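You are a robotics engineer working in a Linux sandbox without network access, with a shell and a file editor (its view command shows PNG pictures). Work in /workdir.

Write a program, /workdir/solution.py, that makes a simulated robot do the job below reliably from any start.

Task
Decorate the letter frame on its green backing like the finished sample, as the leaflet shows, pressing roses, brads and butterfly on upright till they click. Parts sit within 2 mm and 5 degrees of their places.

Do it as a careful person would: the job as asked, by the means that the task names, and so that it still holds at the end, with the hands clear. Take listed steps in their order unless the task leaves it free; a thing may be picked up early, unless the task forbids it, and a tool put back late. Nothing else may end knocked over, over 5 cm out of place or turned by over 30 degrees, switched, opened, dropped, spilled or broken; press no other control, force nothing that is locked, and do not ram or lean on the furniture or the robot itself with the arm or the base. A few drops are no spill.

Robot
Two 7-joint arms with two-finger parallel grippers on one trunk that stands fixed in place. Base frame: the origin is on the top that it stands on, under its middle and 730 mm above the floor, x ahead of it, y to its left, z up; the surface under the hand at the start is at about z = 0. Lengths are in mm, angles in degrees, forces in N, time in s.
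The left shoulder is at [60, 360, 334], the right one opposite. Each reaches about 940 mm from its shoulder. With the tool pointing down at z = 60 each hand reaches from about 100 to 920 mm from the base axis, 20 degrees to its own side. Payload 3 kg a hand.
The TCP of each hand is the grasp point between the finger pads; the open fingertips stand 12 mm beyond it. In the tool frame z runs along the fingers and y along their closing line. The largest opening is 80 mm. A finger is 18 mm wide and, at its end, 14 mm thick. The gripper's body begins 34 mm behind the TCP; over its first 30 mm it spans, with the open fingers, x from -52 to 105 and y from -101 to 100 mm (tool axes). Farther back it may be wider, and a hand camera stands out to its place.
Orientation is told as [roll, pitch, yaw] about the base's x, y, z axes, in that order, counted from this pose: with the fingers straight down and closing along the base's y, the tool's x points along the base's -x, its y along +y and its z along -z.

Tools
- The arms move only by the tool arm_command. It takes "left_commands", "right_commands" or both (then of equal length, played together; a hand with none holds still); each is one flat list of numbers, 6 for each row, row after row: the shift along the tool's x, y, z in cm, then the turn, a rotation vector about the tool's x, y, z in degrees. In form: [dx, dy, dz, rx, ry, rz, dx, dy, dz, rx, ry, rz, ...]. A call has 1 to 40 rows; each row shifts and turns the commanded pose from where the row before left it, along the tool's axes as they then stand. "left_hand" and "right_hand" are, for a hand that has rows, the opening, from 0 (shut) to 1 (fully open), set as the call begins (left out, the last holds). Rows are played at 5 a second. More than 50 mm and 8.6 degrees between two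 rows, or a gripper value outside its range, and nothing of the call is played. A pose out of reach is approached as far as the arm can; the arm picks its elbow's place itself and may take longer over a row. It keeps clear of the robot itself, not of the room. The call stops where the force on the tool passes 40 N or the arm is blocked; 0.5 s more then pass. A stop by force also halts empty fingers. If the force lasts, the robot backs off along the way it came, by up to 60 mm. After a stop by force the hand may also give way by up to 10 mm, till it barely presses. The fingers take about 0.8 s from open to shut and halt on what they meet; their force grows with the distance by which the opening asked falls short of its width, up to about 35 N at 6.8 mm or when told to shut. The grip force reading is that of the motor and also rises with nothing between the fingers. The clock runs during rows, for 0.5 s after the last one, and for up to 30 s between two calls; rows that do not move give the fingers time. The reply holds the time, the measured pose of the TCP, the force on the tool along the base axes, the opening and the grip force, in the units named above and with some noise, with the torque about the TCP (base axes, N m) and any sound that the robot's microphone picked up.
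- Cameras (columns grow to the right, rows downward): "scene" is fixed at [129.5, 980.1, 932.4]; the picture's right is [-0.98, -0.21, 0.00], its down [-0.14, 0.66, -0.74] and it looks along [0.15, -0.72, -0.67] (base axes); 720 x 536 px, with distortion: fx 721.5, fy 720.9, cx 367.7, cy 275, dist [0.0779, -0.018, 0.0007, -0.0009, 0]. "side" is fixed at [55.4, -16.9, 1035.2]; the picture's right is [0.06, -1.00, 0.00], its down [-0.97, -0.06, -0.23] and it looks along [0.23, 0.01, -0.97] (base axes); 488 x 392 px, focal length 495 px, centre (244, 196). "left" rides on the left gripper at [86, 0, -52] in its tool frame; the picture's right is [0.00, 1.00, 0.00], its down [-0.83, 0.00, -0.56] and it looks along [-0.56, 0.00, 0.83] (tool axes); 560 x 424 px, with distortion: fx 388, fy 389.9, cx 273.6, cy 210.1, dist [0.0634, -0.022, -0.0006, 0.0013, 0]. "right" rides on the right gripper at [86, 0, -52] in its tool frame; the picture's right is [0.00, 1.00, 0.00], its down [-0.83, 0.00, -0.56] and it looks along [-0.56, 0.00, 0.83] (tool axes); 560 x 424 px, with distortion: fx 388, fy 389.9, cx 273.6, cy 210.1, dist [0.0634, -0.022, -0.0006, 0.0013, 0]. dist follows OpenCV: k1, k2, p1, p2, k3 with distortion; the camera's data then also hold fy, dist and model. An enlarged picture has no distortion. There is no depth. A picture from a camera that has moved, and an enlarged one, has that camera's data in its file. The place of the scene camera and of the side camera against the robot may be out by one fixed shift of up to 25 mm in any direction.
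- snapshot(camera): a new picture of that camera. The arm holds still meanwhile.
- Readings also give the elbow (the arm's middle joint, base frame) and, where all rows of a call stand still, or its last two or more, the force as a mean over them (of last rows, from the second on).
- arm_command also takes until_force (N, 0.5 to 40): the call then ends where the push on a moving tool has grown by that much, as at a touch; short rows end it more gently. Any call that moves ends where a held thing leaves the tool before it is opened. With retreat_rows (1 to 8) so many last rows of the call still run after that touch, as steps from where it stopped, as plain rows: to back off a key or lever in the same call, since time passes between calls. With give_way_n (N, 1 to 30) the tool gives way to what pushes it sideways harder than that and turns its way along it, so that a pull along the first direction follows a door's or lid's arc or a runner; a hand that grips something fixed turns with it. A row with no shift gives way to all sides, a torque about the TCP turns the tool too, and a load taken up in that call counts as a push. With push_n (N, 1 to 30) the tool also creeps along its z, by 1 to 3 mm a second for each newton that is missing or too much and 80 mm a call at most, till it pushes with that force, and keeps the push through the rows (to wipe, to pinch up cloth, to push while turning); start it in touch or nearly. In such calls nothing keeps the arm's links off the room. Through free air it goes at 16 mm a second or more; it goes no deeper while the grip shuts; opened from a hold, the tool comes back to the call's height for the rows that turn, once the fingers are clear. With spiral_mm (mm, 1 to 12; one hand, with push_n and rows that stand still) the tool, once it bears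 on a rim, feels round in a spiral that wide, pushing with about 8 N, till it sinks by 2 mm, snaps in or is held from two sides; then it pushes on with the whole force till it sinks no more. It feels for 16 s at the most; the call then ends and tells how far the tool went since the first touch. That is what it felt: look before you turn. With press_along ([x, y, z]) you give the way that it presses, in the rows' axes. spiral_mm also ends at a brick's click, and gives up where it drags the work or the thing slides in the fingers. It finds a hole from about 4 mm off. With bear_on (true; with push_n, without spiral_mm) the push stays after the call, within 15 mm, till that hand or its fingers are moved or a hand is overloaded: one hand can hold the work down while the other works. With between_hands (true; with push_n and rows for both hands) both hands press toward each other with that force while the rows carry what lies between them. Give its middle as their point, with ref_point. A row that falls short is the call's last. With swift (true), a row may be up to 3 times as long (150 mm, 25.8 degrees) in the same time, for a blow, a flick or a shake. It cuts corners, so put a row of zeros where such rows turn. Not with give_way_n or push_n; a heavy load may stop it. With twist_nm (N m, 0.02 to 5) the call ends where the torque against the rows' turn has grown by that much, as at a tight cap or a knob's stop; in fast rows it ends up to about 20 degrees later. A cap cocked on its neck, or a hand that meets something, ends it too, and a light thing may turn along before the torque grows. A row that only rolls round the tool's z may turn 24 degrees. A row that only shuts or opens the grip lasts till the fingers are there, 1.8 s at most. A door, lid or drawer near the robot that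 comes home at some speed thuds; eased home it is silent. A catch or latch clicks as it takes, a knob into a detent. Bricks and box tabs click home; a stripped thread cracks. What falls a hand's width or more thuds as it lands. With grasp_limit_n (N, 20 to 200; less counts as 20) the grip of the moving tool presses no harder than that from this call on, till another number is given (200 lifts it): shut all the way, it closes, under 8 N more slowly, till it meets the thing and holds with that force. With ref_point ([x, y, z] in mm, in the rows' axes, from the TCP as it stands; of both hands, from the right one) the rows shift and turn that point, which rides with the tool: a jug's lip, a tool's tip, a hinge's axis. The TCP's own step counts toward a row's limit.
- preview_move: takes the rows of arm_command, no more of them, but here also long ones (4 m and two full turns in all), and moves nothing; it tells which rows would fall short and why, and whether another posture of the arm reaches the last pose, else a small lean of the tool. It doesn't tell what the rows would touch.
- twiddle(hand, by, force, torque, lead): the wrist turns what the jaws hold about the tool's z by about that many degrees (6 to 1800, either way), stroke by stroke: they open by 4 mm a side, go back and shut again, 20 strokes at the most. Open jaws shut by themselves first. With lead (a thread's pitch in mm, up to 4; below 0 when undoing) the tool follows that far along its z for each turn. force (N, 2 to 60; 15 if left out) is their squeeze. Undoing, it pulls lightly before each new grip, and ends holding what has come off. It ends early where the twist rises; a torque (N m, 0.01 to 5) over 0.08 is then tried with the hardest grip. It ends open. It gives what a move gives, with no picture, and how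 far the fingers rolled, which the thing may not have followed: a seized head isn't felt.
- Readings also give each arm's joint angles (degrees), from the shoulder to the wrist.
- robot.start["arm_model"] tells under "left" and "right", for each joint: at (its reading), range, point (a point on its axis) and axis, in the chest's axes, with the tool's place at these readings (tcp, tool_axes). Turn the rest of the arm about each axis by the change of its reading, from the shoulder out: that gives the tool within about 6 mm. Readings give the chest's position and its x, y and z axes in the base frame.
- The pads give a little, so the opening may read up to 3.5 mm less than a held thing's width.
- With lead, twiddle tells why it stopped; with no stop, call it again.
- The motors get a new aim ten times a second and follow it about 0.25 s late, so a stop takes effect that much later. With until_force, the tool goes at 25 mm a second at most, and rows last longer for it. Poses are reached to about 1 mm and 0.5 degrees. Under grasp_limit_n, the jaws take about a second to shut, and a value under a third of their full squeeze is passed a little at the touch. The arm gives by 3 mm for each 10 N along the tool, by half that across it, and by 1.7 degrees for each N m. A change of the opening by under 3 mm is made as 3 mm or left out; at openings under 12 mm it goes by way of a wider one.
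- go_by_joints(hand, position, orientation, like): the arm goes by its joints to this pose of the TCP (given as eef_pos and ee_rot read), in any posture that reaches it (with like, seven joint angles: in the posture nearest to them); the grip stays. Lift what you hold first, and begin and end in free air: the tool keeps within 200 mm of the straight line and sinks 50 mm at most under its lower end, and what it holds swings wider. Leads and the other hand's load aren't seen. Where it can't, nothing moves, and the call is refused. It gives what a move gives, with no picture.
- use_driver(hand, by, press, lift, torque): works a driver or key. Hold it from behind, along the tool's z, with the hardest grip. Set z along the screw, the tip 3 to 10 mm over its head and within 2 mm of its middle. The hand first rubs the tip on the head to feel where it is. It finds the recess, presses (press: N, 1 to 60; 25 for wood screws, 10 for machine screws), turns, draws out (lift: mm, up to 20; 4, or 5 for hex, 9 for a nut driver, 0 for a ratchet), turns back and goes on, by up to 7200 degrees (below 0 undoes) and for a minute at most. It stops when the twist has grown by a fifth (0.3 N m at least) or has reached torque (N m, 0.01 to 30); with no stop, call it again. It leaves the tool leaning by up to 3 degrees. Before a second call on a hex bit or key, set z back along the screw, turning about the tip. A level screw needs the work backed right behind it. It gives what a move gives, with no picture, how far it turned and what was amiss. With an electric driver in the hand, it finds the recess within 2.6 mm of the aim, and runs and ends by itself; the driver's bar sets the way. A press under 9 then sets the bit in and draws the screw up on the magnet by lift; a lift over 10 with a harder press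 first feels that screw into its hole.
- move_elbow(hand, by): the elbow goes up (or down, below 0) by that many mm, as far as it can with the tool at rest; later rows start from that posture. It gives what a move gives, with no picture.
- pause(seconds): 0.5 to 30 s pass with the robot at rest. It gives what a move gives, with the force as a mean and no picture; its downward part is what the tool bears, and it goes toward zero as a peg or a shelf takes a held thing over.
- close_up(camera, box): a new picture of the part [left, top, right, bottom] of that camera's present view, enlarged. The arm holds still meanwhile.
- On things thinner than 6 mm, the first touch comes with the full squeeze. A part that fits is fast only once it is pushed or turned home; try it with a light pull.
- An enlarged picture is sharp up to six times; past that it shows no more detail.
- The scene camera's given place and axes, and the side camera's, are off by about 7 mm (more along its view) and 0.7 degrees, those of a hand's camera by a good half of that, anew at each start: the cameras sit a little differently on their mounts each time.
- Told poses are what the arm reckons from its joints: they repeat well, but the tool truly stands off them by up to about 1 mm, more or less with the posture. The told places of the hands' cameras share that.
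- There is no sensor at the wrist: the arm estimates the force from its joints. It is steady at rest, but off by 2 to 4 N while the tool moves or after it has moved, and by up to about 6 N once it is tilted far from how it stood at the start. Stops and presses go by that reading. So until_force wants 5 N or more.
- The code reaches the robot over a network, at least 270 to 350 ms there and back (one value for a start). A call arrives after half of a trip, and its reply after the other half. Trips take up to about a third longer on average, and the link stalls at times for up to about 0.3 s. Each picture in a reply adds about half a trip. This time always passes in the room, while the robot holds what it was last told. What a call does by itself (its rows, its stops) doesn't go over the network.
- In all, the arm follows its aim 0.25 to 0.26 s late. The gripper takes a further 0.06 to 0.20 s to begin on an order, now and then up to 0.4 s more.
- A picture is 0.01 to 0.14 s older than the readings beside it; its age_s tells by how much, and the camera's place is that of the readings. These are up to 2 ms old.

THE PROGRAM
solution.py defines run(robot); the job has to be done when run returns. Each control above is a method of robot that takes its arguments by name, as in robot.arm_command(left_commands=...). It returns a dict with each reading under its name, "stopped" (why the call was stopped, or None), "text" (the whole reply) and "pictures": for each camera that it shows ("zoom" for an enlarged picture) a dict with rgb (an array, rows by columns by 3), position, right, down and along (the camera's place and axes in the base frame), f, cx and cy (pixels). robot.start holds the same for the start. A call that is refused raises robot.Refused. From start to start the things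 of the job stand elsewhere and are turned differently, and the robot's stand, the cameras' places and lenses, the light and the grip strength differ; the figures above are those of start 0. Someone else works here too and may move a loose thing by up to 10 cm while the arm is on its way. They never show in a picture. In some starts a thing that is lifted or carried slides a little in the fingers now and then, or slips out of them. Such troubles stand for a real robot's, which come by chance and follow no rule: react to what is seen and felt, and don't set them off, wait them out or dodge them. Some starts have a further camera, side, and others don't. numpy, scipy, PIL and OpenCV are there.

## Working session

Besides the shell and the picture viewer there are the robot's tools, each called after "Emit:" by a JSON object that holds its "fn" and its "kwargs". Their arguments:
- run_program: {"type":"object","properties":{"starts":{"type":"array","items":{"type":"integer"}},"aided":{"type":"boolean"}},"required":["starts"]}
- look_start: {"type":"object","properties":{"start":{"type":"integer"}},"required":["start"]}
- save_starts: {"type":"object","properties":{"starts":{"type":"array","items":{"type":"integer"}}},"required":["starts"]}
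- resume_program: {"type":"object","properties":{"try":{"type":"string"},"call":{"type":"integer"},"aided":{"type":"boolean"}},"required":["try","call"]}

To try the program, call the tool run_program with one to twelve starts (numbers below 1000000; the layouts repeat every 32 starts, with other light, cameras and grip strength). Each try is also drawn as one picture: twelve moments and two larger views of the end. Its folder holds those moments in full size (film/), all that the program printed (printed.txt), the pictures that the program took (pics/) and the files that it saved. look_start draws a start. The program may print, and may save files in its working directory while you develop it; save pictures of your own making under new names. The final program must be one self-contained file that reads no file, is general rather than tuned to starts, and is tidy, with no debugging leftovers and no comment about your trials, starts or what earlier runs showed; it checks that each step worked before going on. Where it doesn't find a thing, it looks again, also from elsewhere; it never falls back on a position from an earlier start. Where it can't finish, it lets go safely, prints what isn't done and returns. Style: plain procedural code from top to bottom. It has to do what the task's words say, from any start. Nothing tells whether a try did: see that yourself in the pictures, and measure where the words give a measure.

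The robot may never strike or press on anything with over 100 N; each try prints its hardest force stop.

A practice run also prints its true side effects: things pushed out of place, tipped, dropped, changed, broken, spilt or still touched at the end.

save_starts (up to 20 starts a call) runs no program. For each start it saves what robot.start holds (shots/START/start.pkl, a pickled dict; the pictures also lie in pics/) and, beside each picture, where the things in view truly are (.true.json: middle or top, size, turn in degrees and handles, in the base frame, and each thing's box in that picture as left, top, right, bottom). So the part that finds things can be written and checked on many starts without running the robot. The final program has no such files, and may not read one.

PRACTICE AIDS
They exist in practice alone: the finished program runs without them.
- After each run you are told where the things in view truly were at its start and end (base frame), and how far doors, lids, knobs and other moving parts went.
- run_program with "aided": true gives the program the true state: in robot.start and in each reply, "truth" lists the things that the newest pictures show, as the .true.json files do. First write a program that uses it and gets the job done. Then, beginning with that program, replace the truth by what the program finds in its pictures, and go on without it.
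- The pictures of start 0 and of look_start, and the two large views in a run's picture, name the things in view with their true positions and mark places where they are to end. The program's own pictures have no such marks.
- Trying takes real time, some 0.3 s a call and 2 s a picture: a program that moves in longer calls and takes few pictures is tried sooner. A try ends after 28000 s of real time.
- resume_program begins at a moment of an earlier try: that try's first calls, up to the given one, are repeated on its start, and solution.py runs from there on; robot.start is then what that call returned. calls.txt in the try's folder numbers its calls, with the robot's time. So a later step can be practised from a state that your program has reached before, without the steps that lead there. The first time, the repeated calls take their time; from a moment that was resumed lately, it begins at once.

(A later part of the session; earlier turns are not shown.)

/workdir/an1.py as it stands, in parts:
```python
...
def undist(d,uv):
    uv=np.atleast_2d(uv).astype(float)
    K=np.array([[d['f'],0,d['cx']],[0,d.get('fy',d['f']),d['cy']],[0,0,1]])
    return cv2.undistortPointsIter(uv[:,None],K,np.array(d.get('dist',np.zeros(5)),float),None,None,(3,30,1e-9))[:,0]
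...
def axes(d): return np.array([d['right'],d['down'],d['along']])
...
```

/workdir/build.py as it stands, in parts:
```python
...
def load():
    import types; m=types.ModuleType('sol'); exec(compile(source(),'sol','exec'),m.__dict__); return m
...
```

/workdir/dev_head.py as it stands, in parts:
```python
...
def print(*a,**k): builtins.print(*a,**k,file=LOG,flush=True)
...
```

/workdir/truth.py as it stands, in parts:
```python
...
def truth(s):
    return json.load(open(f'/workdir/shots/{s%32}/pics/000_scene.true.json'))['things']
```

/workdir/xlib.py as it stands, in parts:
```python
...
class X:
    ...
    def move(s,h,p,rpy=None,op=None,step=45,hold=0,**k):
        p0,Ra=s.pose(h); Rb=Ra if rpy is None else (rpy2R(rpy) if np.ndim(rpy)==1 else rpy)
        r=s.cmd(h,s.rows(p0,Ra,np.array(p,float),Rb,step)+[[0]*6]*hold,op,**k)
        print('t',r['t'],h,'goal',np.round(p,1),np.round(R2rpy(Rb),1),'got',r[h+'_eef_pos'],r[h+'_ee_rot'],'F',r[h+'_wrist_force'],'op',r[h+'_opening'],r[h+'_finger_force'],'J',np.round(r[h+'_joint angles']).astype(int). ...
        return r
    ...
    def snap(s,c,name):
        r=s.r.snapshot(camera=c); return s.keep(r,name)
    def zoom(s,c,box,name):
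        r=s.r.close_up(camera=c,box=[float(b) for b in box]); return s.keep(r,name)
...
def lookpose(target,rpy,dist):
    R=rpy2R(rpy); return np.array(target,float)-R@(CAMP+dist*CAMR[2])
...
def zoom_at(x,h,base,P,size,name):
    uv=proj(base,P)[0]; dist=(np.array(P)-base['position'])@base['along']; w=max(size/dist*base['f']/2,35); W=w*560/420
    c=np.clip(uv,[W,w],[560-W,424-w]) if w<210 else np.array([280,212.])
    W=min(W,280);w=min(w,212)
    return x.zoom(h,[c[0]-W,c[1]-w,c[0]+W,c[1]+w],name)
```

View /workdir/start0/pics/000_scene.png

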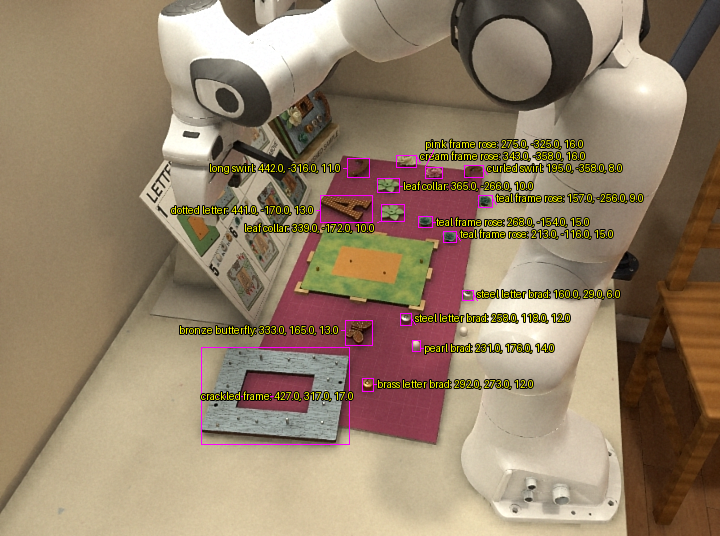

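```bash
cd /workdir && ls runs runs/003_start0 runs/004_start0 runs/005_start0 v | head -220; cat xlib.py an1.py an2.py truth.py montage.py
```

```text
runs:
003_start0
004_start0
005_start0
006_start11
006_start13
006_start20
007_start11

runs/003_start0:
calls.txt
film
film.png
leaflet.pkl
leaflet.png
leaflet_z0.pkl
leaflet_z0.png
leaflet_z1.pkl
leaflet_z1.png
leaflet_z2.pkl
leaflet_z2.png
leaflet_z3.pkl
leaflet_z3.png
pics
printed.txt
sample.pkl
sample.png
side_back.pkl
side_back.png
side_frame.pkl
side_frame.png
side_leaf.pkl
side_leaf.png
solution.py

runs/004_start0:
b_0.pkl
b_0.png
b_0z.pkl
b_0z.png
b_1.pkl
b_1.png
b_1z.pkl
b_1z.png
b_2.pkl
b_2.png
b_2z.pkl
b_2z.png
butterfly_0.pkl
butterfly_0.png
butterfly_0z.pkl
butterfly_0z.png
butterfly_1.pkl
butterfly_1.png
butterfly_1z.pkl
butterfly_1z.png
butterfly_2.pkl
butterfly_2.png
butterfly_2z.pkl
butterfly_2z.png
cal_left_0.pkl
cal_left_0.png
cal_left_1.pkl
cal_left_1.png
cal_left_2.pkl
cal_left_2.png
cal_left_3.pkl
cal_left_3.png
cal_left_4.pkl
cal_left_4.png
cal_left_5.pkl
cal_left_5.png
cal_left_6.pkl
cal_left_6.png
cal_left_7.pkl
cal_left_7.png
cal_right_0.pkl
cal_right_0.png
cal_right_1.pkl
cal_right_1.png
cal_right_2.pkl
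cal_right_2.png
cal_right_3.pkl
cal_right_3.png
cal_right_4.pkl
cal_right_4.png
cal_right_5.pkl
cal_right_5.png
cal_right_6.pkl
cal_right_6.png
cal_right_7.pkl
cal_right_7.png
calls.txt
collar_0.pkl
collar_0.png
collar_0z.pkl
collar_0z.png
collar_1.pkl
collar_1.png
collar_1z.pkl
collar_1z.png
collar_2.pkl
collar_2.png
collar_2z.pkl
collar_2z.png
cream_0.pkl
cream_0.png
cream_0z.pkl
cream_0z.png
cream_1.pkl
cream_1.png
cream_1z.pkl
cream_1z.png
cream_2.pkl
cream_2.png
cream_2z.pkl
cream_2z.png
e_0.pkl
e_0.png
e_0z.pkl
e_0z.png
e_1.pkl
e_1.png
e_1z.pkl
e_1z.png
e_2.pkl
e_2.png
e_2z.pkl
e_2z.png
film
film.png
frame_0.pkl
frame_0.png
frame_0_0.pkl
frame_0_0.png
frame_0_1.pkl
frame_0_1.png
frame_0_2.pkl
frame_0_2.png
frame_0_3.pkl
frame_0_3.png
frame_1.pkl
frame_1.png
frame_1_0.pkl
frame_1_0.png
frame_1_1.pkl
frame_1_1.png
frame_1_2.pkl
frame_1_2.png
frame_1_3.pkl
frame_1_3.png
frame_2.pkl
frame_2.png
frame_2_0.pkl
frame_2_0.png
frame_2_1.pkl
frame_2_1.png
frame_2_2.pkl
frame_2_2.png
frame_2_3.pkl
frame_2_3.png
frame_3.pkl
frame_3.png
frame_3_0.pkl
frame_3_0.png
frame_3_1.pkl
frame_3_1.png
frame_3_2.pkl
frame_3_2.png
frame_3_3.pkl
frame_3_3.png
letter_0.pkl
letter_0.png
letter_0z.pkl
letter_0z.png
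letter_1.pkl
letter_1.png
letter_1z.pkl
letter_1z.png
letter_2.pkl
letter_2.png
letter_2z.pkl
letter_2z.png
long_0.pkl
long_0.png
long_0z.pkl
long_0z.png
long_1.pkl
long_1.png
long_1z.pkl
long_1z.png
long_2.pkl
long_2.png
long_2z.pkl
long_2z.png
pearl_0.pkl
pearl_0.png
pearl_0z.pkl
pearl_0z.png
pearl_1.pkl
pearl_1.png
pearl_1z.pkl
pearl_1z.png
pearl_2.pkl
pearl_2.png
pearl_2z.pkl
pearl_2z.png
pics
pink_0.pkl
pink_0.png
pink_0z.pkl
pink_0z.png
pink_1.pkl
pink_1.png
pink_1z.pkl
pink_1z.png
pink_2.pkl
pink_2.png
pink_2z.pkl
pink_2z.png
import numpy as np, cv2, pickle, time, os
from scipy.spatial.transform import Rotation as Rot
R0=np.diag([-1.,1.,-1.])
def rpy2R(r): return Rot.from_euler('xyz',r,degrees=True).as_matrix()@R0
def R2rpy(R): return Rot.from_matrix(R@R0).as_euler('xyz',degrees=True)
class X:
    def __init__(s,robot):
        s.r=robot; s.last=robot.start; s.n=0; s.log=[]
    def pose(s,h): return np.array(s.last[h+'_eef_pos'],float), rpy2R(s.last[h+'_ee_rot'])
    def rows(s,p0,Ra,p1,Rb,step=45,ang=8,nmin=1):
        rv=Rot.from_matrix(Ra.T@Rb).as_rotvec(degrees=True)
        n=int(max(nmin,np.ceil(np.linalg.norm(p1-p0)/step),np.ceil(np.linalg.norm(rv)/ang)))
        out=[];R=Ra;dR=Rot.from_rotvec(rv/n,degrees=True).as_matrix()
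        for i in range(n):
            out.append(list(R.T@(p1-p0)/n/10)+list(rv/n)); R=R@dR
        return out
    def cmd(s,h,rows,op=None,**k):
        for i in range(0,len(rows),40):
            a={h+'_commands':[float(v) for r in rows[i:i+40] for v in r]}
            if op is not None: a[h+'_hand']=float(np.clip(op/80,0,1))
            s.last=s.r.arm_command(**a,**k)
            if s.last['stopped']: print('STOPPED',s.last['stopped']); break
        return s.last
    def move(s,h,p,rpy=None,op=None,step=45,hold=0,**k):
        p0,Ra=s.pose(h); Rb=Ra if rpy is None else (rpy2R(rpy) if np.ndim(rpy)==1 else rpy)
        r=s.cmd(h,s.rows(p0,Ra,np.array(p,float),Rb,step)+[[0]*6]*hold,op,**k)
        print('t',r['t'],h,'goal',np.round(p,1),np.round(R2rpy(Rb),1),'got',r[h+'_eef_pos'],r[h+'_ee_rot'],'F',r[h+'_wrist_force'],'op',r[h+'_opening'],r[h+'_finger_force'],'J',np.round(r[h+'_joint angles']).astype(int).tolist())
        return r
    def keep(s,r,name):
        for c,p in r['pictures'].items():
            d=dict(p); d['read']={k:v for k,v in r.items() if k!='pictures'}
            pickle.dump(d,open(f'{name}.pkl','wb'))
            cv2.imwrite(f'{name}.png',p['rgb'][:,:,::-1])
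        return d
    def snap(s,c,name):
        r=s.r.snapshot(camera=c); return s.keep(r,name)
    def zoom(s,c,box,name):
        r=s.r.close_up(camera=c,box=[float(b) for b in box]); return s.keep(r,name)
CAMP=np.array([86.,0,-52]); CAMR=np.array([[0,1,0],[-0.8265,0,-0.563],[-0.563,0,0.8265]])
def lookpose(target,rpy,dist):
    R=rpy2R(rpy); return np.array(target,float)-R@(CAMP+dist*CAMR[2])
def proj(d,P):
    q=(np.atleast_2d(P)-d['position'])@np.array([d['right'],d['down'],d['along']]).T
    u=q[:,:2]/q[:,2:]
    if 'dist' in d:
        k1,k2,p1,p2,k3=d['dist']; r2=(u**2).sum(1); a,b=u.T; g=1+k1*r2+k2*r2**2+k3*r2**3
        u=np.c_[a*g+2*p1*a*b+p2*(r2+2*a*a), b*g+p1*(r2+2*b*b)+2*p2*a*b]
    return u*[d['f'],d.get('fy',d['f'])]+[d['cx'],d['cy']]
def zoom_at(x,h,base,P,size,name):
    uv=proj(base,P)[0]; dist=(np.array(P)-base['position'])@base['along']; w=max(size/dist*base['f']/2,35); W=w*560/420
    c=np.clip(uv,[W,w],[560-W,424-w]) if w<210 else np.array([280,212.])
    W=min(W,280);w=min(w,212)
    return x.zoom(h,[c[0]-W,c[1]-w,c[0]+W,c[1]+w],name)
from xlib import *
from scipy.optimize import least_squares
from scipy.ndimage import map_coordinates
def undist(d,uv):
    uv=np.atleast_2d(uv).astype(float)
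    K=np.array([[d['f'],0,d['cx']],[0,d.get('fy',d['f']),d['cy']],[0,0,1]])
    return cv2.undistortPointsIter(uv[:,None],K,np.array(d.get('dist',np.zeros(5)),float),None,None,(3,30,1e-9))[:,0]
def orange(d):
    im=d['rgb'].astype(np.float32)+3
    o=np.log(im[...,0]/im[...,1]); b=np.log(im[...,1]/im[...,2])
    m=((o>0.2)&(b>0.45)).astype(np.uint8)
    m=cv2.morphologyEx(m,cv2.MORPH_OPEN,np.ones((5,5)))
    cs,_=cv2.findContours(m,0,1); c=max(cs,key=cv2.contourArea)
    q=cv2.approxPolyDP(cv2.convexHull(c),8,True)[:,0].astype(float)
    assert len(q)==4,len(q)
    g=(im[...,0]-im[...,1])
    L=[];pts=[]
    for i in range(4):
        a,b_=q[i],q[(i+1)%4]; t=(b_-a)/np.linalg.norm(b_-a); n=np.array([-t[1],t[0]])
        s=np.linspace(.08,.92,40); k=np.arange(-5,5.01,.25)
        P=a+s[:,None,None]*(b_-a)+k[None,:,None]*n
        v=map_coordinates(g,[P[...,1],P[...,0]],order=1)
        dv=np.abs(np.diff(v,axis=1)); dv=np.maximum(dv-0.3*dv.max(1,keepdims=True),0); off=(dv*(k[1:]+k[:-1])/2).sum(1)/dv.sum(1)
        e=undist(d,a+s[:,None]*(b_-a)+off[:,None]*n); pts.append(e)
        vx,vy,x0,y0=cv2.fitLine(e.astype(np.float32),cv2.DIST_HUBER,0.001,1e-5,1e-5)[:,0]
        L.append(np.array([-vy,vx,vy*x0-vx*y0],float))
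    C=np.array([np.cross(L[i-1],L[i]) for i in range(4)]); return C[:,:2]/C[:,2:]
def axes(d): return np.array([d['right'],d['down'],d['along']])
if __name__=='__main__':
  for h in('left','right'):
    D=[pickle.load(open(f'runs/004_start0/cal_{h}_{i}.pkl','rb')) for i in range(8)]
    Cs=[]
    for d in D:
        C=orange(d); r=np.c_[C,np.ones(4)]@axes(d); P=d['position']+r*((14-d['position'][2])/r[:,2:]); c=P.mean(0)
        o=np.argsort(np.arctan2(P[:,1]-c[1],P[:,0]-c[0])); Cs.append(C[o]); 
        print(np.round(c,2),np.round(np.linalg.norm(P[o]-np.roll(P[o],1,0),axis=1),2))
    def res(p,idx):
        out=[]
        c,s=np.cos(p[9]),np.sin(p[9]); L=np.array([[-1,-1],[1,-1],[1,1],[-1,1]])*p[10:12]/2
        P=np.c_[L@np.array([[c,s],[-s,c]])+p[6:8],np.full(4,p[8])]
        for i in idx:
            d=D[i];A=axes(d); q=((P-d['position'])@A.T-p[:3])@Rot.from_rotvec(p[3:6],degrees=True).as_matrix()
            out.append((q[:,:2]/q[:,2:]-Cs[i])*q[:,2:])
        return np.ravel(out)
    for idx in (range(8),[0,1,2,3],[1,2,3,7],[0,4,5,6],[1,3,4,7]):
        r=least_squares(res,[0,0,0,0,0,0,335,-5,14,0,108,78],args=(idx,))
        print(h,np.round(r.x,2),'rms',np.sqrt(np.mean(r.fun**2)).round(3))
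        if len(idx)==8: print(np.round(r.fun.reshape(8,4,2).mean(1),2).tolist())
from an1 import *
from montage import montage
CAL={'left':[.69,2.83,-7.0,.10,.36,-.70],'right':[-1.21,4.06,-5.9,-.14,.27,-.06]}
def load(f,h,cal=None):
    d=pickle.load(open(f,'rb')); p=(cal or CAL)[h]; A=axes(d); d['position']=d['position']+np.array(p[:3])@A
    A=Rot.from_rotvec(p[3:6],degrees=True).as_matrix().T@A; d['right'],d['down'],d['along']=A; return d
def ortho(d,c,yaw,w,h,res,z):
    "image: up = +X of part frame (yaw), left = +Y"
    u,v=np.meshgrid((np.arange(int(w/res))-(int(w/res)-1)/2)*res,(np.arange(int(h/res))-(int(h/res)-1)/2)*res)
    a=np.radians(yaw); X=-v;Y=-u
    P=np.stack([c[0]+np.cos(a)*X-np.sin(a)*Y,c[1]+np.sin(a)*X+np.cos(a)*Y,0*X+z],-1)
    uv=proj(d,P.reshape(-1,3)).reshape(*X.shape,2).astype(np.float32)
    return cv2.remap(d['rgb'],uv[...,0],uv[...,1],cv2.INTER_CUBIC)[...,::-1].copy()
def ray(d,uv): 
    r=np.c_[undist(d,uv),np.ones(len(np.atleast_2d(uv)))]@axes(d); return r/np.linalg.norm(r,axis=1,keepdims=True)
def hit(d,uv,z):
    r=ray(d,uv); return d['position']+r*((z-d['position'][2])/r[:,2:])
def grid(im,res,step=10):
    im=im.copy();h,w=im.shape[:2];o=im.copy()
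    for k in range(-30,31):
        x=int(round((w-1)/2+k*step/res));y=int(round((h-1)/2+k*step/res)); col=(0,255,255) if k==0 else (255,255,255)
        cv2.line(o,(x,0),(x,h),col,1);cv2.line(o,(0,y),(w,y),col,1)
        cv2.putText(im,str(k*step),(x+1,10),0,.35,(0,255,255),1);cv2.putText(im,str(-k*step),(0,y-1),0,.35,(0,255,255),1)
    return cv2.addWeighted(im,.75,o,.25,0)
if __name__=='__main__':
    R='runs/004_start0/'
    ims=[]
    for i in (0,1):
        acc=0;n=0
        for k in range(4):
            o=ortho(load(R+f'frame_{i}_{k}.pkl','left'),(427,317),-83+90,190,230,.25,14).astype(float); m=(o.sum(2,keepdims=True)>0); m=cv2.erode(m.astype(np.uint8),np.ones((7,7)))[...,None]; acc=acc+o*m;n=n+m
        ims.append(grid((acc/np.maximum(n,1)).astype(np.uint8),.25))
    cv2.imwrite('v/a.png',montage(ims,2))
import json,glob,numpy as np
def truth(s):
    return json.load(open(f'/workdir/shots/{s%32}/pics/000_scene.true.json'))['things']
import sys,cv2,numpy as np
def montage(ims,cols,scale=1.0):
    ims=[cv2.resize(i,None,fx=scale,fy=scale,interpolation=cv2.INTER_AREA if scale<1 else cv2.INTER_CUBIC) for i in ims]
    h=max(i.shape[0] for i in ims);w=max(i.shape[1] for i in ims)
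    rows=(len(ims)+cols-1)//cols
    o=np.zeros((rows*h,cols*w,3),np.uint8)
    for k,i in enumerate(ims):
        if i.ndim==2:i=cv2.cvtColor(i,cv2.COLOR_GRAY2BGR)
        o[k//cols*h:k//cols*h+i.shape[0],k%cols*w:k%cols*w+i.shape[1]]=i
    return o
if __name__=='__main__':
    out,cols,scale=sys.argv[1],int(sys.argv[2]),float(sys.argv[3])
    cv2.imwrite(out,montage([cv2.imread(f) for f in sys.argv[4:]],cols,scale))
```

View /workdir/runs/003_start0/sample.png

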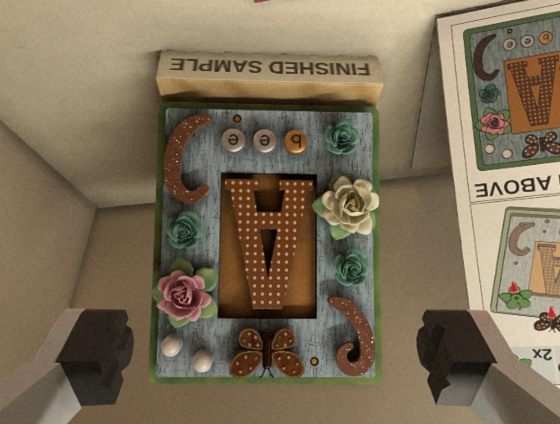

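View /workdir/runs/003_start0/leaflet.png

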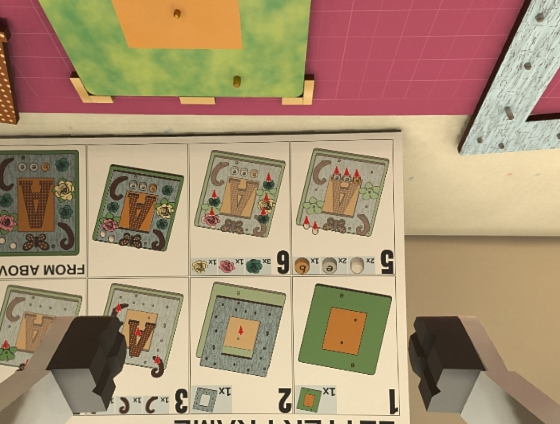

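```bash
cd /workdir && ls runs/005_start0 | grep png | tr '\n' ' '; ls v; cat run2.py run3.py; python3 -c "
import json
t=json.load(open('shots/0/pics/000_scene.true.json'))
print(t.keys())
for x in t['things']: print(x)
for k in t:
  if k!='things': print(k,t[k])
"
```

```text
butterfly_0.png butterfly_0z.png butterfly_1.png butterfly_1z.png butterfly_2.png butterfly_2z.png butterfly_3.png butterfly_3z.png butterfly_own.png butterfly_ownz.png collar_0.png collar_0z.png collar_1.png collar_1z.png collar_2.png collar_2z.png collar_3.png collar_3z.png collar_own.png collar_ownz.png e_0.png e_0z.png e_1.png e_1z.png e_2.png e_2z.png e_3.png e_3z.png e_own.png e_ownz.png film.png hand_0.png hand_0z.png hand_1.png hand_1z.png hand_2.png hand_2z.png hand_3.png hand_3z.png hand_4.png hand_4z.png letter_0.png letter_0z.png letter_1.png letter_1z.png letter_2.png letter_2z.png letter_3.png letter_3z.png letter_own.png letter_ownz.png long_0.png long_0z.png long_1.png long_1z.png long_2.png long_2z.png long_3.png long_3z.png long_own.png long_ownz.png pearl_0.png pearl_0z.png pearl_1.png pearl_1z.png pearl_2.png pearl_2z.png pearl_3.png pearl_3z.png pearl_own.png pearl_ownz.png pole.png teal_0.png teal_0z.png teal_1.png teal_1z.png teal_2.png teal_2z.png teal_3.png teal_3z.png teal_own.png teal_ownz.png a.png
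b.png
def run(robot):
    x=X(robot)
    print(robot.start.get('truth'))
    B=[335,-5,15]
    for h,park in(('left',[350,380,330]),('right',[380,-380,330])):
        sg=1 if h=='left' else -1
        for i,(rpy,d) in enumerate([([0,0,0],260),([0,30,0],300),([0,0,-50*sg],240),([0,0,50*sg],240),([0,10,-90*sg],240),([20,15,0],240),([-20,15,0],240),([0,0,0],180)]):
            x.move(h,lookpose(B,rpy,d),rpy,hold=2); x.snap(h,f'cal_{h}_{i}')
        if h=='left':
            F=[427,317,15]
            for i,(rpy,d) in enumerate([([0,30,0],300),([0,0,0],260),([0,0,-70],260),([0,0,60],260)]):
                x.move(h,lookpose(F,rpy,d),rpy,hold=2); b=x.snap(h,f'frame_{i}')
                for k,bx in enumerate([[60,20,300,200],[260,20,500,200],[60,170,300,350],[260,170,500,350]]): x.zoom(h,bx,f'frame_{i}_{k}')
            for n,P,sz in (('butterfly',[333,165,13],60),('b',[292,273,12],30),('e',[258,118,12],30),('pearl',[231,176,14],30)):
                for i,(rpy,d) in enumerate([([0,33,0],200),([0,0,0],170),([0,0,-80],170)]):
                    x.move(h,lookpose(P,rpy,d),rpy,hold=2); b=x.snap(h,f'{n}_{i}'); zoom_at(x,h,b,P,sz,f'{n}_{i}z')
        else:
            for n,P,sz in (('letter',[441,-170,13],110),('long',[442,-316,11],75),('collar',[339,-172,10],60),('cream',[343,-358,16],45),('pink',[275,-325,16],45),('teal',[268,-154,15],35)):
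                for i,(rpy,d) in enumerate([([0,33,0],220),([0,0,0],180),([0,0,70],180)]):
                    x.move(h,lookpose(P,rpy,d),rpy,hold=2); b=x.snap(h,f'{n}_{i}'); zoom_at(x,h,b,P,sz,f'{n}_{i}z')
        x.move(h,park,[0,0,0])
    print(x.last.get('truth'))
def touch(x,h):
    return x.cmd(h,[[0]*6]*2)
def keepread(x,name):
    pickle.dump({k:v for k,v in x.last.items() if k!='pictures'},open(name+'_read.pkl','wb'))
def pick(x,h,P,yaw,op,z):
    x.move(h,[P[0],P[1],110],[0,0,yaw],op=op,hold=1)
    x.move(h,[P[0],P[1],z],[0,0,yaw],step=20,hold=2)
    r=x.cmd(h,[[0]*6]*7,op=0,grasp_limit_n=20); print('grip',r[h+'_opening'],r[h+'_finger_force'],r[h+'_wrist_force'])
    x.move(h,[P[0],P[1],110],[0,0,yaw],step=20,hold=2)
def put(x,h,P,yaw,op,z):
    x.move(h,[P[0],P[1],110],[0,0,yaw],hold=1)
    x.move(h,[P[0],P[1],z+.5],[0,0,yaw],step=20,hold=2)
    x.cmd(h,[[0]*6]*4,op=op)
    x.move(h,[P[0],P[1],130],[0,0,yaw],step=20)
def show(x,h,n,sz):
    o='left' if h=='right' else 'right'; sg=1 if h=='right' else -1
    b=x.snap(h,n+'_own'); keepread(x,n+'_own'); p,R=x.pose(h); zoom_at(x,h,b,p+R[:,2]*8,sz,n+'_ownz')
    H=np.array([380,-40*sg,260.])
    for i,rpy in enumerate(([0,0,0],[0,0,90*sg],[90*sg,0,0],[60*sg,0,0])):
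        x.move(h,H,rpy,hold=3); keepread(x,f'{n}_{i}'); p,R=x.pose(h)
        b=x.snap(o,f'{n}_{i}'); zoom_at(x,o,b,p+R[:,2]*8,sz,f'{n}_{i}z')
    x.move(h,H,[0,0,0])
def run(robot):
    x=X(robot)
    x.move('left',[400,350,330],[0,0,0]); x.move('right',[400,-350,330],[0,0,0])
    H=np.array([380,-40,260.])
    x.move('left',lookpose(H+[0,0,60],[0,-56,-90],380),[0,-56,-90])
    for i,(rpy,op) in enumerate((([0,0,0],80),([0,0,90],80),([0,0,90],30),([0,0,90],0),([90,0,0],30))):
        x.move('right',H,rpy,op=op,hold=5); keepread(x,f'hand_{i}'); b=x.snap('left',f'hand_{i}'); zoom_at(x,'left',b,H,70,f'hand_{i}z')
    x.move('right',H,[0,0,0])
    x.move('left',lookpose(H+[0,0,-6],[0,-56,-90],250),[0,-56,-90])
    for n,P,yaw,op,z,sz in (('letter',[441,-170],-12,70,20,110),('long',[452,-316],-96,40,19.5,80),('collar',[339,-172],30,75,19.5,65),('teal',[268,-154],0,45,19.5,40)):
        pick(x,'right',P,yaw,op,z); show(x,'right',n,sz); put(x,'right',P,yaw,op,z)
    x.move('right',[400,-350,330],[0,0,0])
    x.move('left',[400,350,330],[0,0,0])
    H=np.array([380,40,260.])
    x.move('right',lookpose(H+[0,0,-6],[0,-56,90],250),[0,-56,90])
    for n,P,yaw,op,z,sz in (('butterfly',[333,165],-10,75,19.5,65),('e',[258,118],0,40,19.5,35),('pearl',[231,176],0,35,19.5,35)):
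        pick(x,'left',P,yaw,op,z); show(x,'left',n,sz); put(x,'left',P,yaw,op,z)
    x.move('left',[400,350,330],[0,0,0])
    x.move('right',lookpose([0,0,80],[0,-20,130],420),[0,-20,130]); x.snap('right','pole')
dict_keys(['time_s', 'things'])
{'name': 'crackled frame', 'centre': [427.0, 317.0, 17.0], 'size': [164.0, 204.0, 21.0], 'yaw': -83.0, 'tilt': 0, 'foot_top_z': [6.0, 27.0], 'box': [201, 347, 349, 444]}
{'name': 'dotted letter', 'centre': [441.0, -170.0, 13.0], 'size': [68.0, 98.0, 14.0], 'yaw': -102.0, 'tilt': 0, 'foot_top_z': [6.0, 20.0], 'box': [320, 195, 372, 222]}
{'name': 'curled swirl', 'centre': [195.0, -358.0, 8.0], 'size': [34.0, 56.0, 10.0], 'yaw': 145.0, 'tilt': 11, 'foot_top_z': [-3.0, 19.0], 'box': [464, 165, 483, 177]}
{'name': 'long swirl', 'centre': [442.0, -316.0, 11.0], 'size': [35.0, 69.0, 10.0], 'yaw': 174.0, 'tilt': 0, 'foot_top_z': [6.0, 16.0], 'box': [347, 158, 369, 177]}
{'name': 'leaf collar', 'centre': [339.0, -172.0, 10.0], 'size': [49.0, 51.0, 8.0], 'yaw': 120.0, 'tilt': 0, 'foot_top_z': [6.0, 14.0], 'box': [381, 204, 404, 221]}
{'name': 'leaf collar', 'centre': [365.0, -266.0, 10.0], 'size': [49.0, 51.0, 8.0], 'yaw': -165.0, 'tilt': 0, 'foot_top_z': [6.0, 14.0], 'box': [377, 178, 399, 192]}
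{'name': 'cream frame rose', 'centre': [343.0, -358.0, 16.0], 'size': [36.0, 36.0, 21.0], 'yaw': 39.0, 'tilt': 0, 'foot_top_z': [6.0, 27.0], 'box': [396, 155, 416, 167]}
{'name': 'pink frame rose', 'centre': [275.0, -325.0, 16.0], 'size': [32.0, 32.0, 19.0], 'yaw': -90.0, 'tilt': 0, 'foot_top_z': [6.0, 25.0], 'box': [425, 167, 442, 178]}
{'name': 'teal frame rose', 'centre': [213.0, -116.0, 15.0], 'size': [24.0, 24.0, 17.0], 'yaw': 84.0, 'tilt': 0, 'foot_top_z': [6.0, 23.0], 'box': [443, 231, 456, 242]}
{'name': 'teal frame rose', 'centre': [268.0, -154.0, 15.0], 'size': [24.0, 24.0, 17.0], 'yaw': -15.0, 'tilt': 0, 'foot_top_z': [6.0, 23.0], 'box': [418, 216, 432, 227]}
{'name': 'teal frame rose', 'centre': [157.0, -256.0, 9.0], 'size': [24.0, 24.0, 17.0], 'yaw': 135.0, 'tilt': 0, 'foot_top_z': [0.0, 17.0], 'box': [478, 195, 492, 207]}
{'name': 'bronze butterfly', 'centre': [333.0, 165.0, 13.0], 'size': [55.0, 34.0, 14.0], 'yaw': 80.0, 'tilt': 0, 'foot_top_z': [6.0, 21.0], 'box': [345, 320, 372, 345]}
{'name': 'brass letter brad', 'centre': [292.0, 273.0, 12.0], 'size': [18.0, 18.0, 11.0], 'yaw': 157.0, 'tilt': 0, 'foot_top_z': [6.0, 17.0], 'box': [362, 378, 373, 391]}
{'name': 'steel letter brad', 'centre': [258.0, 118.0, 12.0], 'size': [18.0, 18.0, 11.0], 'yaw': 174.0, 'tilt': 0, 'foot_top_z': [6.0, 17.0], 'box': [400, 313, 411, 325]}
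{'name': 'steel letter brad', 'centre': [160.0, 29.0, 6.0], 'size': [18.0, 18.0, 11.0], 'yaw': -63.0, 'tilt': 0, 'foot_top_z': [0.0, 11.0], 'box': [462, 290, 473, 300]}
{'name': 'pearl brad', 'centre': [231.0, 176.0, 14.0], 'size': [14.0, 14.0, 15.0], 'yaw': -19.0, 'tilt': 0, 'foot_top_z': [6.0, 21.0], 'box': [412, 340, 420, 351]}
time_s 0.0
```

```bash
cd /workdir && cat run1.py && python3 -c "
from truth import *
import json
yb=json.load(open('yb.json'))
sizes=set()
for s in range(32):
    T=truth(s)
    for t in T: sizes.add((t['name'],tuple(t['size'])))
    print(s,len(T),'yb',yb[s],'; '.join(f\"{t['name'].replace(' frame','').replace('letter ','')[:7]} {int(t['centre'][0])},{int(t['centre'][1])},{int(t['centre'][2])} t{t['tilt']}\" for t in T if t['tilt']>3))
print(sorted(sizes))
"
python3 montage.py v/a.png 4 0.7 runs/005_start0/hand_{0,1,2,4}z.png runs/005_start0/{e,pearl,teal,collar}_ownz.png runs/005_start0/{e,pearl,teal,collar}_0z.png runs/005_start0/{e,pearl,teal,collar}_2z.png
```

```text
def run(robot):
    x=X(robot)
    print(os.getcwd(), os.listdir('.'), [a for a in dir(robot) if a[0]!='_'])
    t=time.time()
    r=x.move('left',[480,200,330],[0,0,0]); print(list(r), list(r.get('pictures',{})), time.time()-t); print(r['text'])
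    r=x.move('left',[330,60,250],[0,-25,0]); print(time.time()-t)
    d=x.snap('left','leaflet'); print({k:(v if k not in('rgb','read') else None) for k,v in d.items()}, d['rgb'].shape, time.time()-t); print(d['read']['text'])
    for i,b in enumerate([[0,0,280,212],[280,0,560,212],[0,212,280,424],[280,212,560,424]]):
        d=x.zoom('left',b,f'leaflet_z{i}'); print({k:(v if k not in('rgb','read') else None) for k,v in d.items()}, d['rgb'].shape, time.time()-t)
    print(d['read']['text'])
    r=x.move('left',[330,260,300],[0,0,0])
    r=x.move('right',[430,-340,260],[0,-25,-10])
    x.snap('right','sample')
    d=x.zoom('side',[160,0,380,110],'side_leaf'); print(d['rgb'].shape)
    d=x.zoom('side',[200,100,290,230],'side_back'); print(d['rgb'].shape)
    d=x.zoom('side',[60,70,160,190],'side_frame'); print(d['rgb'].shape)
0 16 yb -22.0 curled  195,-358,8 t11
1 16 yb -182.0 curled  160,-425,8 t25; long sw 427,-559,8 t9; teal ro 160,-256,11 t64
2 16 yb -114.0 long sw 431,-459,10 t18; leaf co 162,-85,5 t7; teal ro 155,-286,10 t62; pearl b 257,298,7 t98
3 16 yb 0.0 long sw 468,-373,9 t9; pearl b 128,-38,7 t98
4 16 yb 88.0 long sw 465,-265,8 t9; cream r 315,-278,12 t38
5 16 yb -4.0 teal ro 396,-381,11 t63; steel b 164,-26,10 t40
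6 16 yb -108.0 teal ro 159,-232,11 t64
7 16 yb 96.0 teal ro 156,-98,10 t62; pearl b 512,76,8 t167
8 16 yb -216.0 leaf co 167,-164,9 t22
9 16 yb 86.0 long sw 160,-188,8 t9
10 16 yb -24.0 long sw 377,-353,9 t9; cream r 161,-198,12 t38
11 16 yb -96.0 long sw 423,-471,9 t9; teal ro 156,-122,10 t59; teal ro 156,-232,10 t62
12 16 yb -204.0 
13 16 yb -44.0 curled  158,-262,8 t11; bronze  163,192,11 t24; pearl b 147,10,8 t137
14 16 yb -216.0 
15 16 yb -194.0 curled  166,-283,8 t25; cream r 343,-578,12 t38
16 16 yb -4.0 pearl b 245,372,7 t99
17 16 yb -64.0 leaf co 158,-134,5 t7; steel b 207,314,8 t24
18 16 yb 0.0 dotted  154,55,10 t5; long sw 421,-360,9 t9
19 16 yb 78.0 long sw 398,-258,10 t18
20 16 yb 98.0 long sw 456,-262,9 t9; cream r 221,-280,12 t38; teal ro 162,-85,10 t62
21 16 yb 96.0 teal ro 155,154,10 t62; steel b 235,460,9 t34
22 16 yb 6.0 long sw 464,-366,8 t9; pearl b 153,25,7 t98
23 16 yb -46.0 long sw 465,-415,9 t9; cream r 156,-250,12 t38
24 16 yb -4.0 long sw 431,-361,9 t9; steel b 140,-9,6 t180
25 16 yb -94.0 teal ro 155,-133,11 t64
26 16 yb 94.0 leaf co 185,-280,5 t5; leaf co 159,-117,5 t6
27 16 yb 56.0 long sw 460,-325,8 t9; teal ro 387,-329,10 t62; teal ro 160,-102,10 t59; steel b 161,49,8 t24
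28 16 yb -16.0 cream r 156,-213,12 t38; brass b 156,-25,9 t90
29 16 yb -86.0 long sw 408,-458,10 t14
30 16 yb 88.0 
31 16 yb -104.0 teal ro 325,-478,10 t59; pearl b 129,9,7 t98
[('brass letter brad', (18.0, 18.0, 11.0)), ('bronze butterfly', (55.0, 34.0, 14.0)), ('crackled frame', (164.0, 204.0, 21.0)), ('cream frame rose', (36.0, 36.0, 21.0)), ('curled swirl', (34.0, 56.0, 10.0)), ('dotted letter', (68.0, 98.0, 14.0)), ('leaf collar', (49.0, 51.0, 8.0)), ('long swirl', (35.0, 69.0, 10.0)), ('pearl brad', (14.0, 14.0, 15.0)), ('pink frame rose', (32.0, 32.0, 19.0)), ('steel letter brad', (18.0, 18.0, 11.0)), ('teal frame rose', (24.0, 24.0, 17.0))]
```

View /workdir/v/a.png

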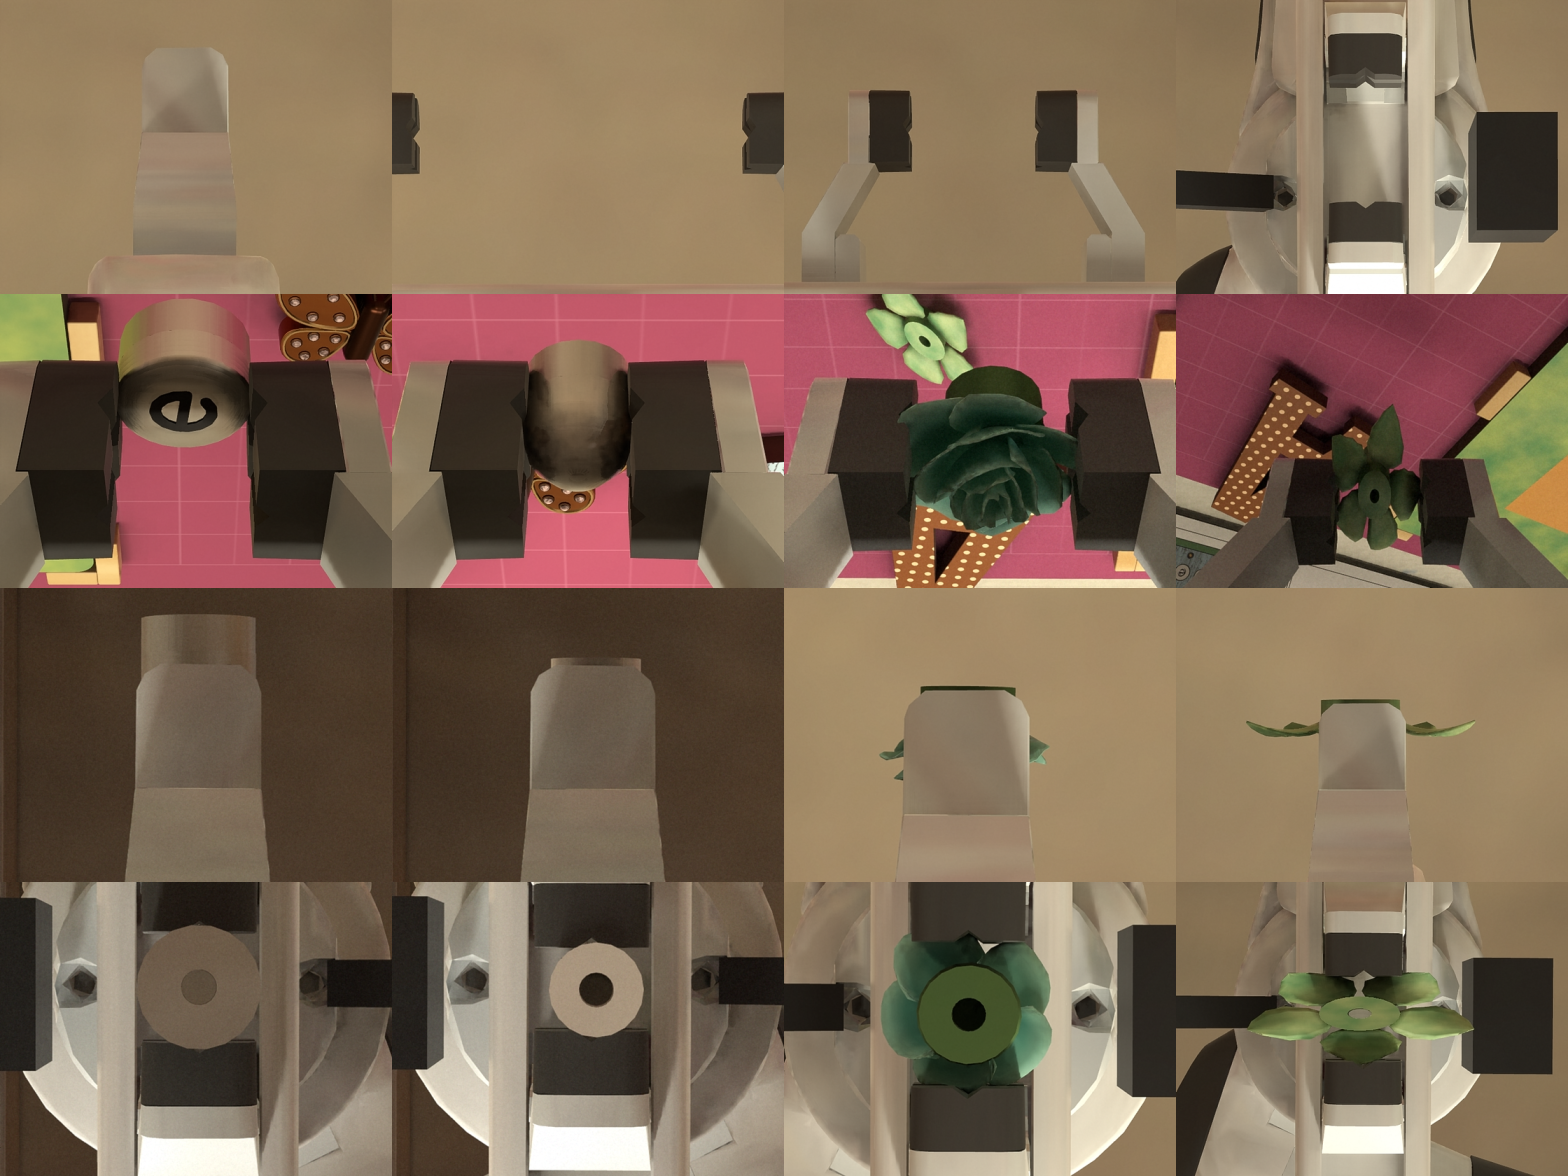

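```bash
cd /workdir
python3 -c "
from an2 import *
d=load('runs/003_start0/sample.pkl','right')
uv=undist(d,[[166,109],[374,113],[373,376],[160,375]])
# design u right, v up ; picture is upside down
P=np.array([[82,-102,0],[-82,-102,0],[-82,102,0],[82,102,0]],float)
ok,r,t=cv2.solvePnP(P,uv,np.eye(3),None,flags=cv2.SOLVEPNP_IPPE)
R=axes(d).T@cv2.Rodrigues(r)[0]; p=d['position']+axes(d).T@t[:,0]
print(p,R.round(3))
"
cat > run5.py <<'E'
def run(robot):
    x=X(robot)
    def shots(h,P,rpy,d,name,sizes):
        x.move(h,lookpose(P,rpy,d),rpy,hold=2); b=x.snap(h,name)
        for k,(Q,sz) in enumerate(sizes): zoom_at(x,h,b,Q,sz,f'{name}_{k}')
    r=x.zoom('left',[100,50,400,350],'square'); print(r['rgb'].shape,r['f'],r['cx'],r['cy'])
    r=x.zoom('left',[0,0,560,424],'full'); print(r['rgb'].shape,r['f'],r['cx'],r['cy'])
    r=x.zoom('left',[0,0,560,200],'wide'); print(r['rgb'].shape,r['f'],r['cx'],r['cy'])
    try:
        r=x.zoom('left',[-60,-60,140,140],'out'); print(r['rgb'].shape,r['f'],r['cx'],r['cy'])
    except Exception as e: print(e)
    x.move('right',[400,-380,330],[0,0,0])
    B=np.array([354,-4,14.])
    quad=[(B+[a*52,b*42,0],125) for a in(-1,1) for b in(-1,1)]
    for i,(rpy,d) in enumerate((([0,30,90],300),([0,0,0],250),([0,0,-90],250),([0,0,80],250))): shots('left',B,rpy,d,f'back_{i}',quad)
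    x.move('left',[350,380,330],[0,0,0])
    S=np.array(SP); U=np.array(SR).T
    cells=[(S+U[0]*a+U[1]*b,88) for a in(-45,45) for b in(-70,0,70)]
    x.move('right',[400,-340,280],[0,-25,0])
    for i,(rpy,d) in enumerate((([0,-28,0],300),([0,-8,0],290),([0,-28,-22],300),([0,-28,22],300))): shots('right',S,rpy,d,f'sample_{i}',cells)
    x.move('right',[400,-340,280],[0,0,0])
E
```

```text
[ 597.87925288 -370.93457484  140.08767053] [[-0.234  0.438 -0.868]
 [-0.972 -0.092  0.215]
 [ 0.014  0.894  0.447]]
```

```bash
cd /workdir && sed -i 's/np.array(SP)/np.array([598,-371,140.])/; s/np.array(SR).T/np.array([[-.234,.438,-.868],[-.972,-.092,.215],[.014,.894,.447]]).T/; s/(\[0,-28,0\],300),(\[0,-8,0\],290),(\[0,-28,-22\],300),(\[0,-28,22\],300)/([0,-29,-14],300),([0,-4,-14],280),([0,-29,-44],280),([0,-29,16],280)/' run5.py && cat xlib.py run5.py > solution.py && tail -4 run5.py
```

```text
    cells=[(S+U[0]*a+U[1]*b,88) for a in(-45,45) for b in(-70,0,70)]
    x.move('right',[400,-340,280],[0,-25,0])
    for i,(rpy,d) in enumerate((([0,-29,-14],300),([0,-4,-14],280),([0,-29,-44],280),([0,-29,16],280))): shots('right',S,rpy,d,f'sample_{i}',cells)
    x.move('right',[400,-340,280],[0,0,0])
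```

Emit:
{"fn": "run_program", "kwargs": {"starts": [0]}}

```text
start 0: the program ran to its end; ended at 65 s after 64 calls; force stops 0; side effects: none; picture: runs/008_start0/film.png
truly, at the start (base frame, mm): crackled frame middle [427.0, 317.0, 17.0], turned -83.0 degrees; dotted letter middle [441.0, -170.0, 13.0], turned -102.0 degrees; curled swirl middle [195.0, -358.0, 8.0], turned 145.0 degrees; long swirl middle [442.0, -316.0, 11.0], turned 174.0 degrees; leaf collar middle [339.0, -172.0, 10.0], turned 120.0 degrees; leaf collar middle [365.0, -266.0, 10.0], turned -165.0 degrees; cream frame rose middle [343.0, -358.0, 16.0], turned 39.0 degrees; pink frame rose middle [275.0, -325.0, 16.0], turned -90.0 degrees; teal frame rose middle [213.0, -116.0, 15.0], turned 84.0 degrees; teal frame rose middle [268.0, -154.0, 15.0], turned -15.0 degrees; teal frame rose middle [157.0, -256.0, 9.0], turned 135.0 degrees; bronze butterfly middle [333.0, 165.0, 13.0], turned 80.0 degrees; brass letter brad middle [292.0, 273.0, 12.0], turned 157.0 degrees; steel letter brad middle [258.0, 118.0, 12.0], turned 174.0 degrees; steel letter brad middle [160.0, 29.0, 6.0], turned -63.0 degrees; pearl brad middle [231.0, 176.0, 14.0], turned -19.0 degrees
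truly, at the end (base frame, mm): crackled frame middle [427.0, 317.0, 17.0], turned -83.0 degrees; dotted letter middle [441.0, -170.0, 13.0], turned -102.0 degrees; curled swirl middle [195.0, -358.0, 8.0], turned 145.0 degrees; long swirl middle [442.0, -316.0, 11.0], turned 174.0 degrees; leaf collar middle [339.0, -172.0, 10.0], turned 120.0 degrees; leaf collar middle [365.0, -266.0, 10.0], turned -165.0 degrees; cream frame rose middle [343.0, -358.0, 16.0], turned 39.0 degrees; pink frame rose middle [275.0, -325.0, 16.0], turned -90.0 degrees; teal frame rose middle [213.0, -116.0, 15.0], turned 84.0 degrees; teal frame rose middle [268.0, -154.0, 15.0], turned -15.0 degrees; teal frame rose middle [157.0, -256.0, 9.0], turned 135.0 degrees; bronze butterfly middle [333.0, 165.0, 13.0], turned 80.0 degrees; brass letter brad middle [292.0, 273.0, 12.0], turned 157.0 degrees; steel letter brad middle [258.0, 118.0, 12.0], turned 174.0 degrees; steel letter brad middle [160.0, 29.0, 6.0], turned -63.0 degrees; pearl brad middle [231.0, 176.0, 14.0], turned -19.0 degrees
(420, 560, 3) 550.8 312.9 223.7
(420, 560, 3) 392.6 276.2 207.9
(420, 560, 3) 398.2 274.5 215.8
-60.0 is not a number from 0 to 560
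t 3.7 right goal [ 400 -380  330] [0. 0. 0.] got [400.0, -380.2, 329.2] [0.1, -0.3, 0.1] F [1.1, -0.2, 0.0] op 80.0 0.1 J [-1, -38, -2, 154, -1, 63, -2]
t 7.3 left goal [354.   22.2 225.1] [ 0. 30. 90.] got [354.0, 22.4, 225.5] [-0.2, 29.9, 89.7] F [0.5, -2.2, 2.4] op 80.0 0.1 J [29, -13, 20, 154, 61, 27, 86]
t 13.6 left goal [299.2  -4.  168.6] [0. 0. 0.] got [299.2, -4.8, 168.5] [-0.3, 0.0, 0.3] F [-0.8, -1.9, 1.7] op 80.0 0.1 J [30, -3, 28, 149, 2, 33, 55]
t 19.9 left goal [354.   50.8 168.6] [  0.   0. -90.] got [353.5, 50.8, 168.5] [-0.1, 0.4, -90.0] F [-0.4, -1.4, 0.6] op 80.0 0.0 J [28, -4, 18, 151, 2, 33, -45]
t 28.8 left goal [344.5 -57.9 168.6] [ 0.  0. 80.] got [344.8, -58.0, 169.2] [0.0, 0.3, 80.0] F [-0.7, -0.4, 1.4] op 80.0 0.0 J [119, 17, -62, 135, 24, 39, 119]
t 34.9 left goal [350 380 330] [0. 0. 0.] got [349.1, 380.2, 329.7] [-0.4, -0.1, -0.4] F [-1.8, -2.0, 0.7] op 80.0 0.0 J [132, 61, -143, 159, 33, 79, -35]
t 38.1 right goal [ 400 -340  280] [  0. -25.   0.] got [399.6, -340.0, 280.1] [0.1, -25.3, 0.0] F [-0.5, -0.9, 1.2] op 80.0 0.0 J [-43, -71, 56, 170, 70, 57, -42]
t 39.8 right goal [ 435.5 -330.5  271.2] [ -0. -29. -14.] got [435.6, -330.7, 271.2] [-0.3, -28.9, -13.9] F [-0.6, -1.5, -0.6] op 80.0 0.1 J [-46, -65, 66, 166, 73, 44, -25]
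t 45.6 right goal [ 516.5 -350.7  314. ] [  0.  -4. -14.] got [516.5, -350.9, 313.5] [0.3, -3.7, -13.8] F [0.2, -1.6, -1.0] op 80.0 0.0 J [-74, -46, 66, 137, 46, 69, -19]
t 52.2 right goal [ 490.4 -267.   262.2] [  0. -29. -44.] got [490.6, -267.6, 261.7] [-0.3, -29.1, -44.0] F [0.5, -2.7, 2.0] op 80.0 0.1 J [-54, -60, 78, 151, 50, 43, 29]
t 58.8 right goal [ 454.2 -412.2  262.2] [ -0. -29.  16.] got [453.8, -411.2, 262.1] [0.0, -29.3, 16.2] F [0.4, 0.5, -1.4] op 80.0 0.0 J [-36, -33, 32, 164, 63, 30, -73]
t 64.4 right goal [ 400 -340  280] [0. 0. 0.] got [400.8, -340.6, 279.9] [-0.1, 0.2, -0.3] F [-0.4, -1.8, -0.9] op 80.0 0.0 J [-44, -47, 46, 157, 36, 65, -26]
```

```bash
cd /workdir && python3 montage.py v/a.png 4 0.7 runs/008_start0/sample_{0,1,2,3}.png runs/008_start0/back_{0,1,2,3}.png runs/008_start0/back_0_{0,3}.png runs/008_start0/back_1_{0,3}.png
```

```text
(no output)
```

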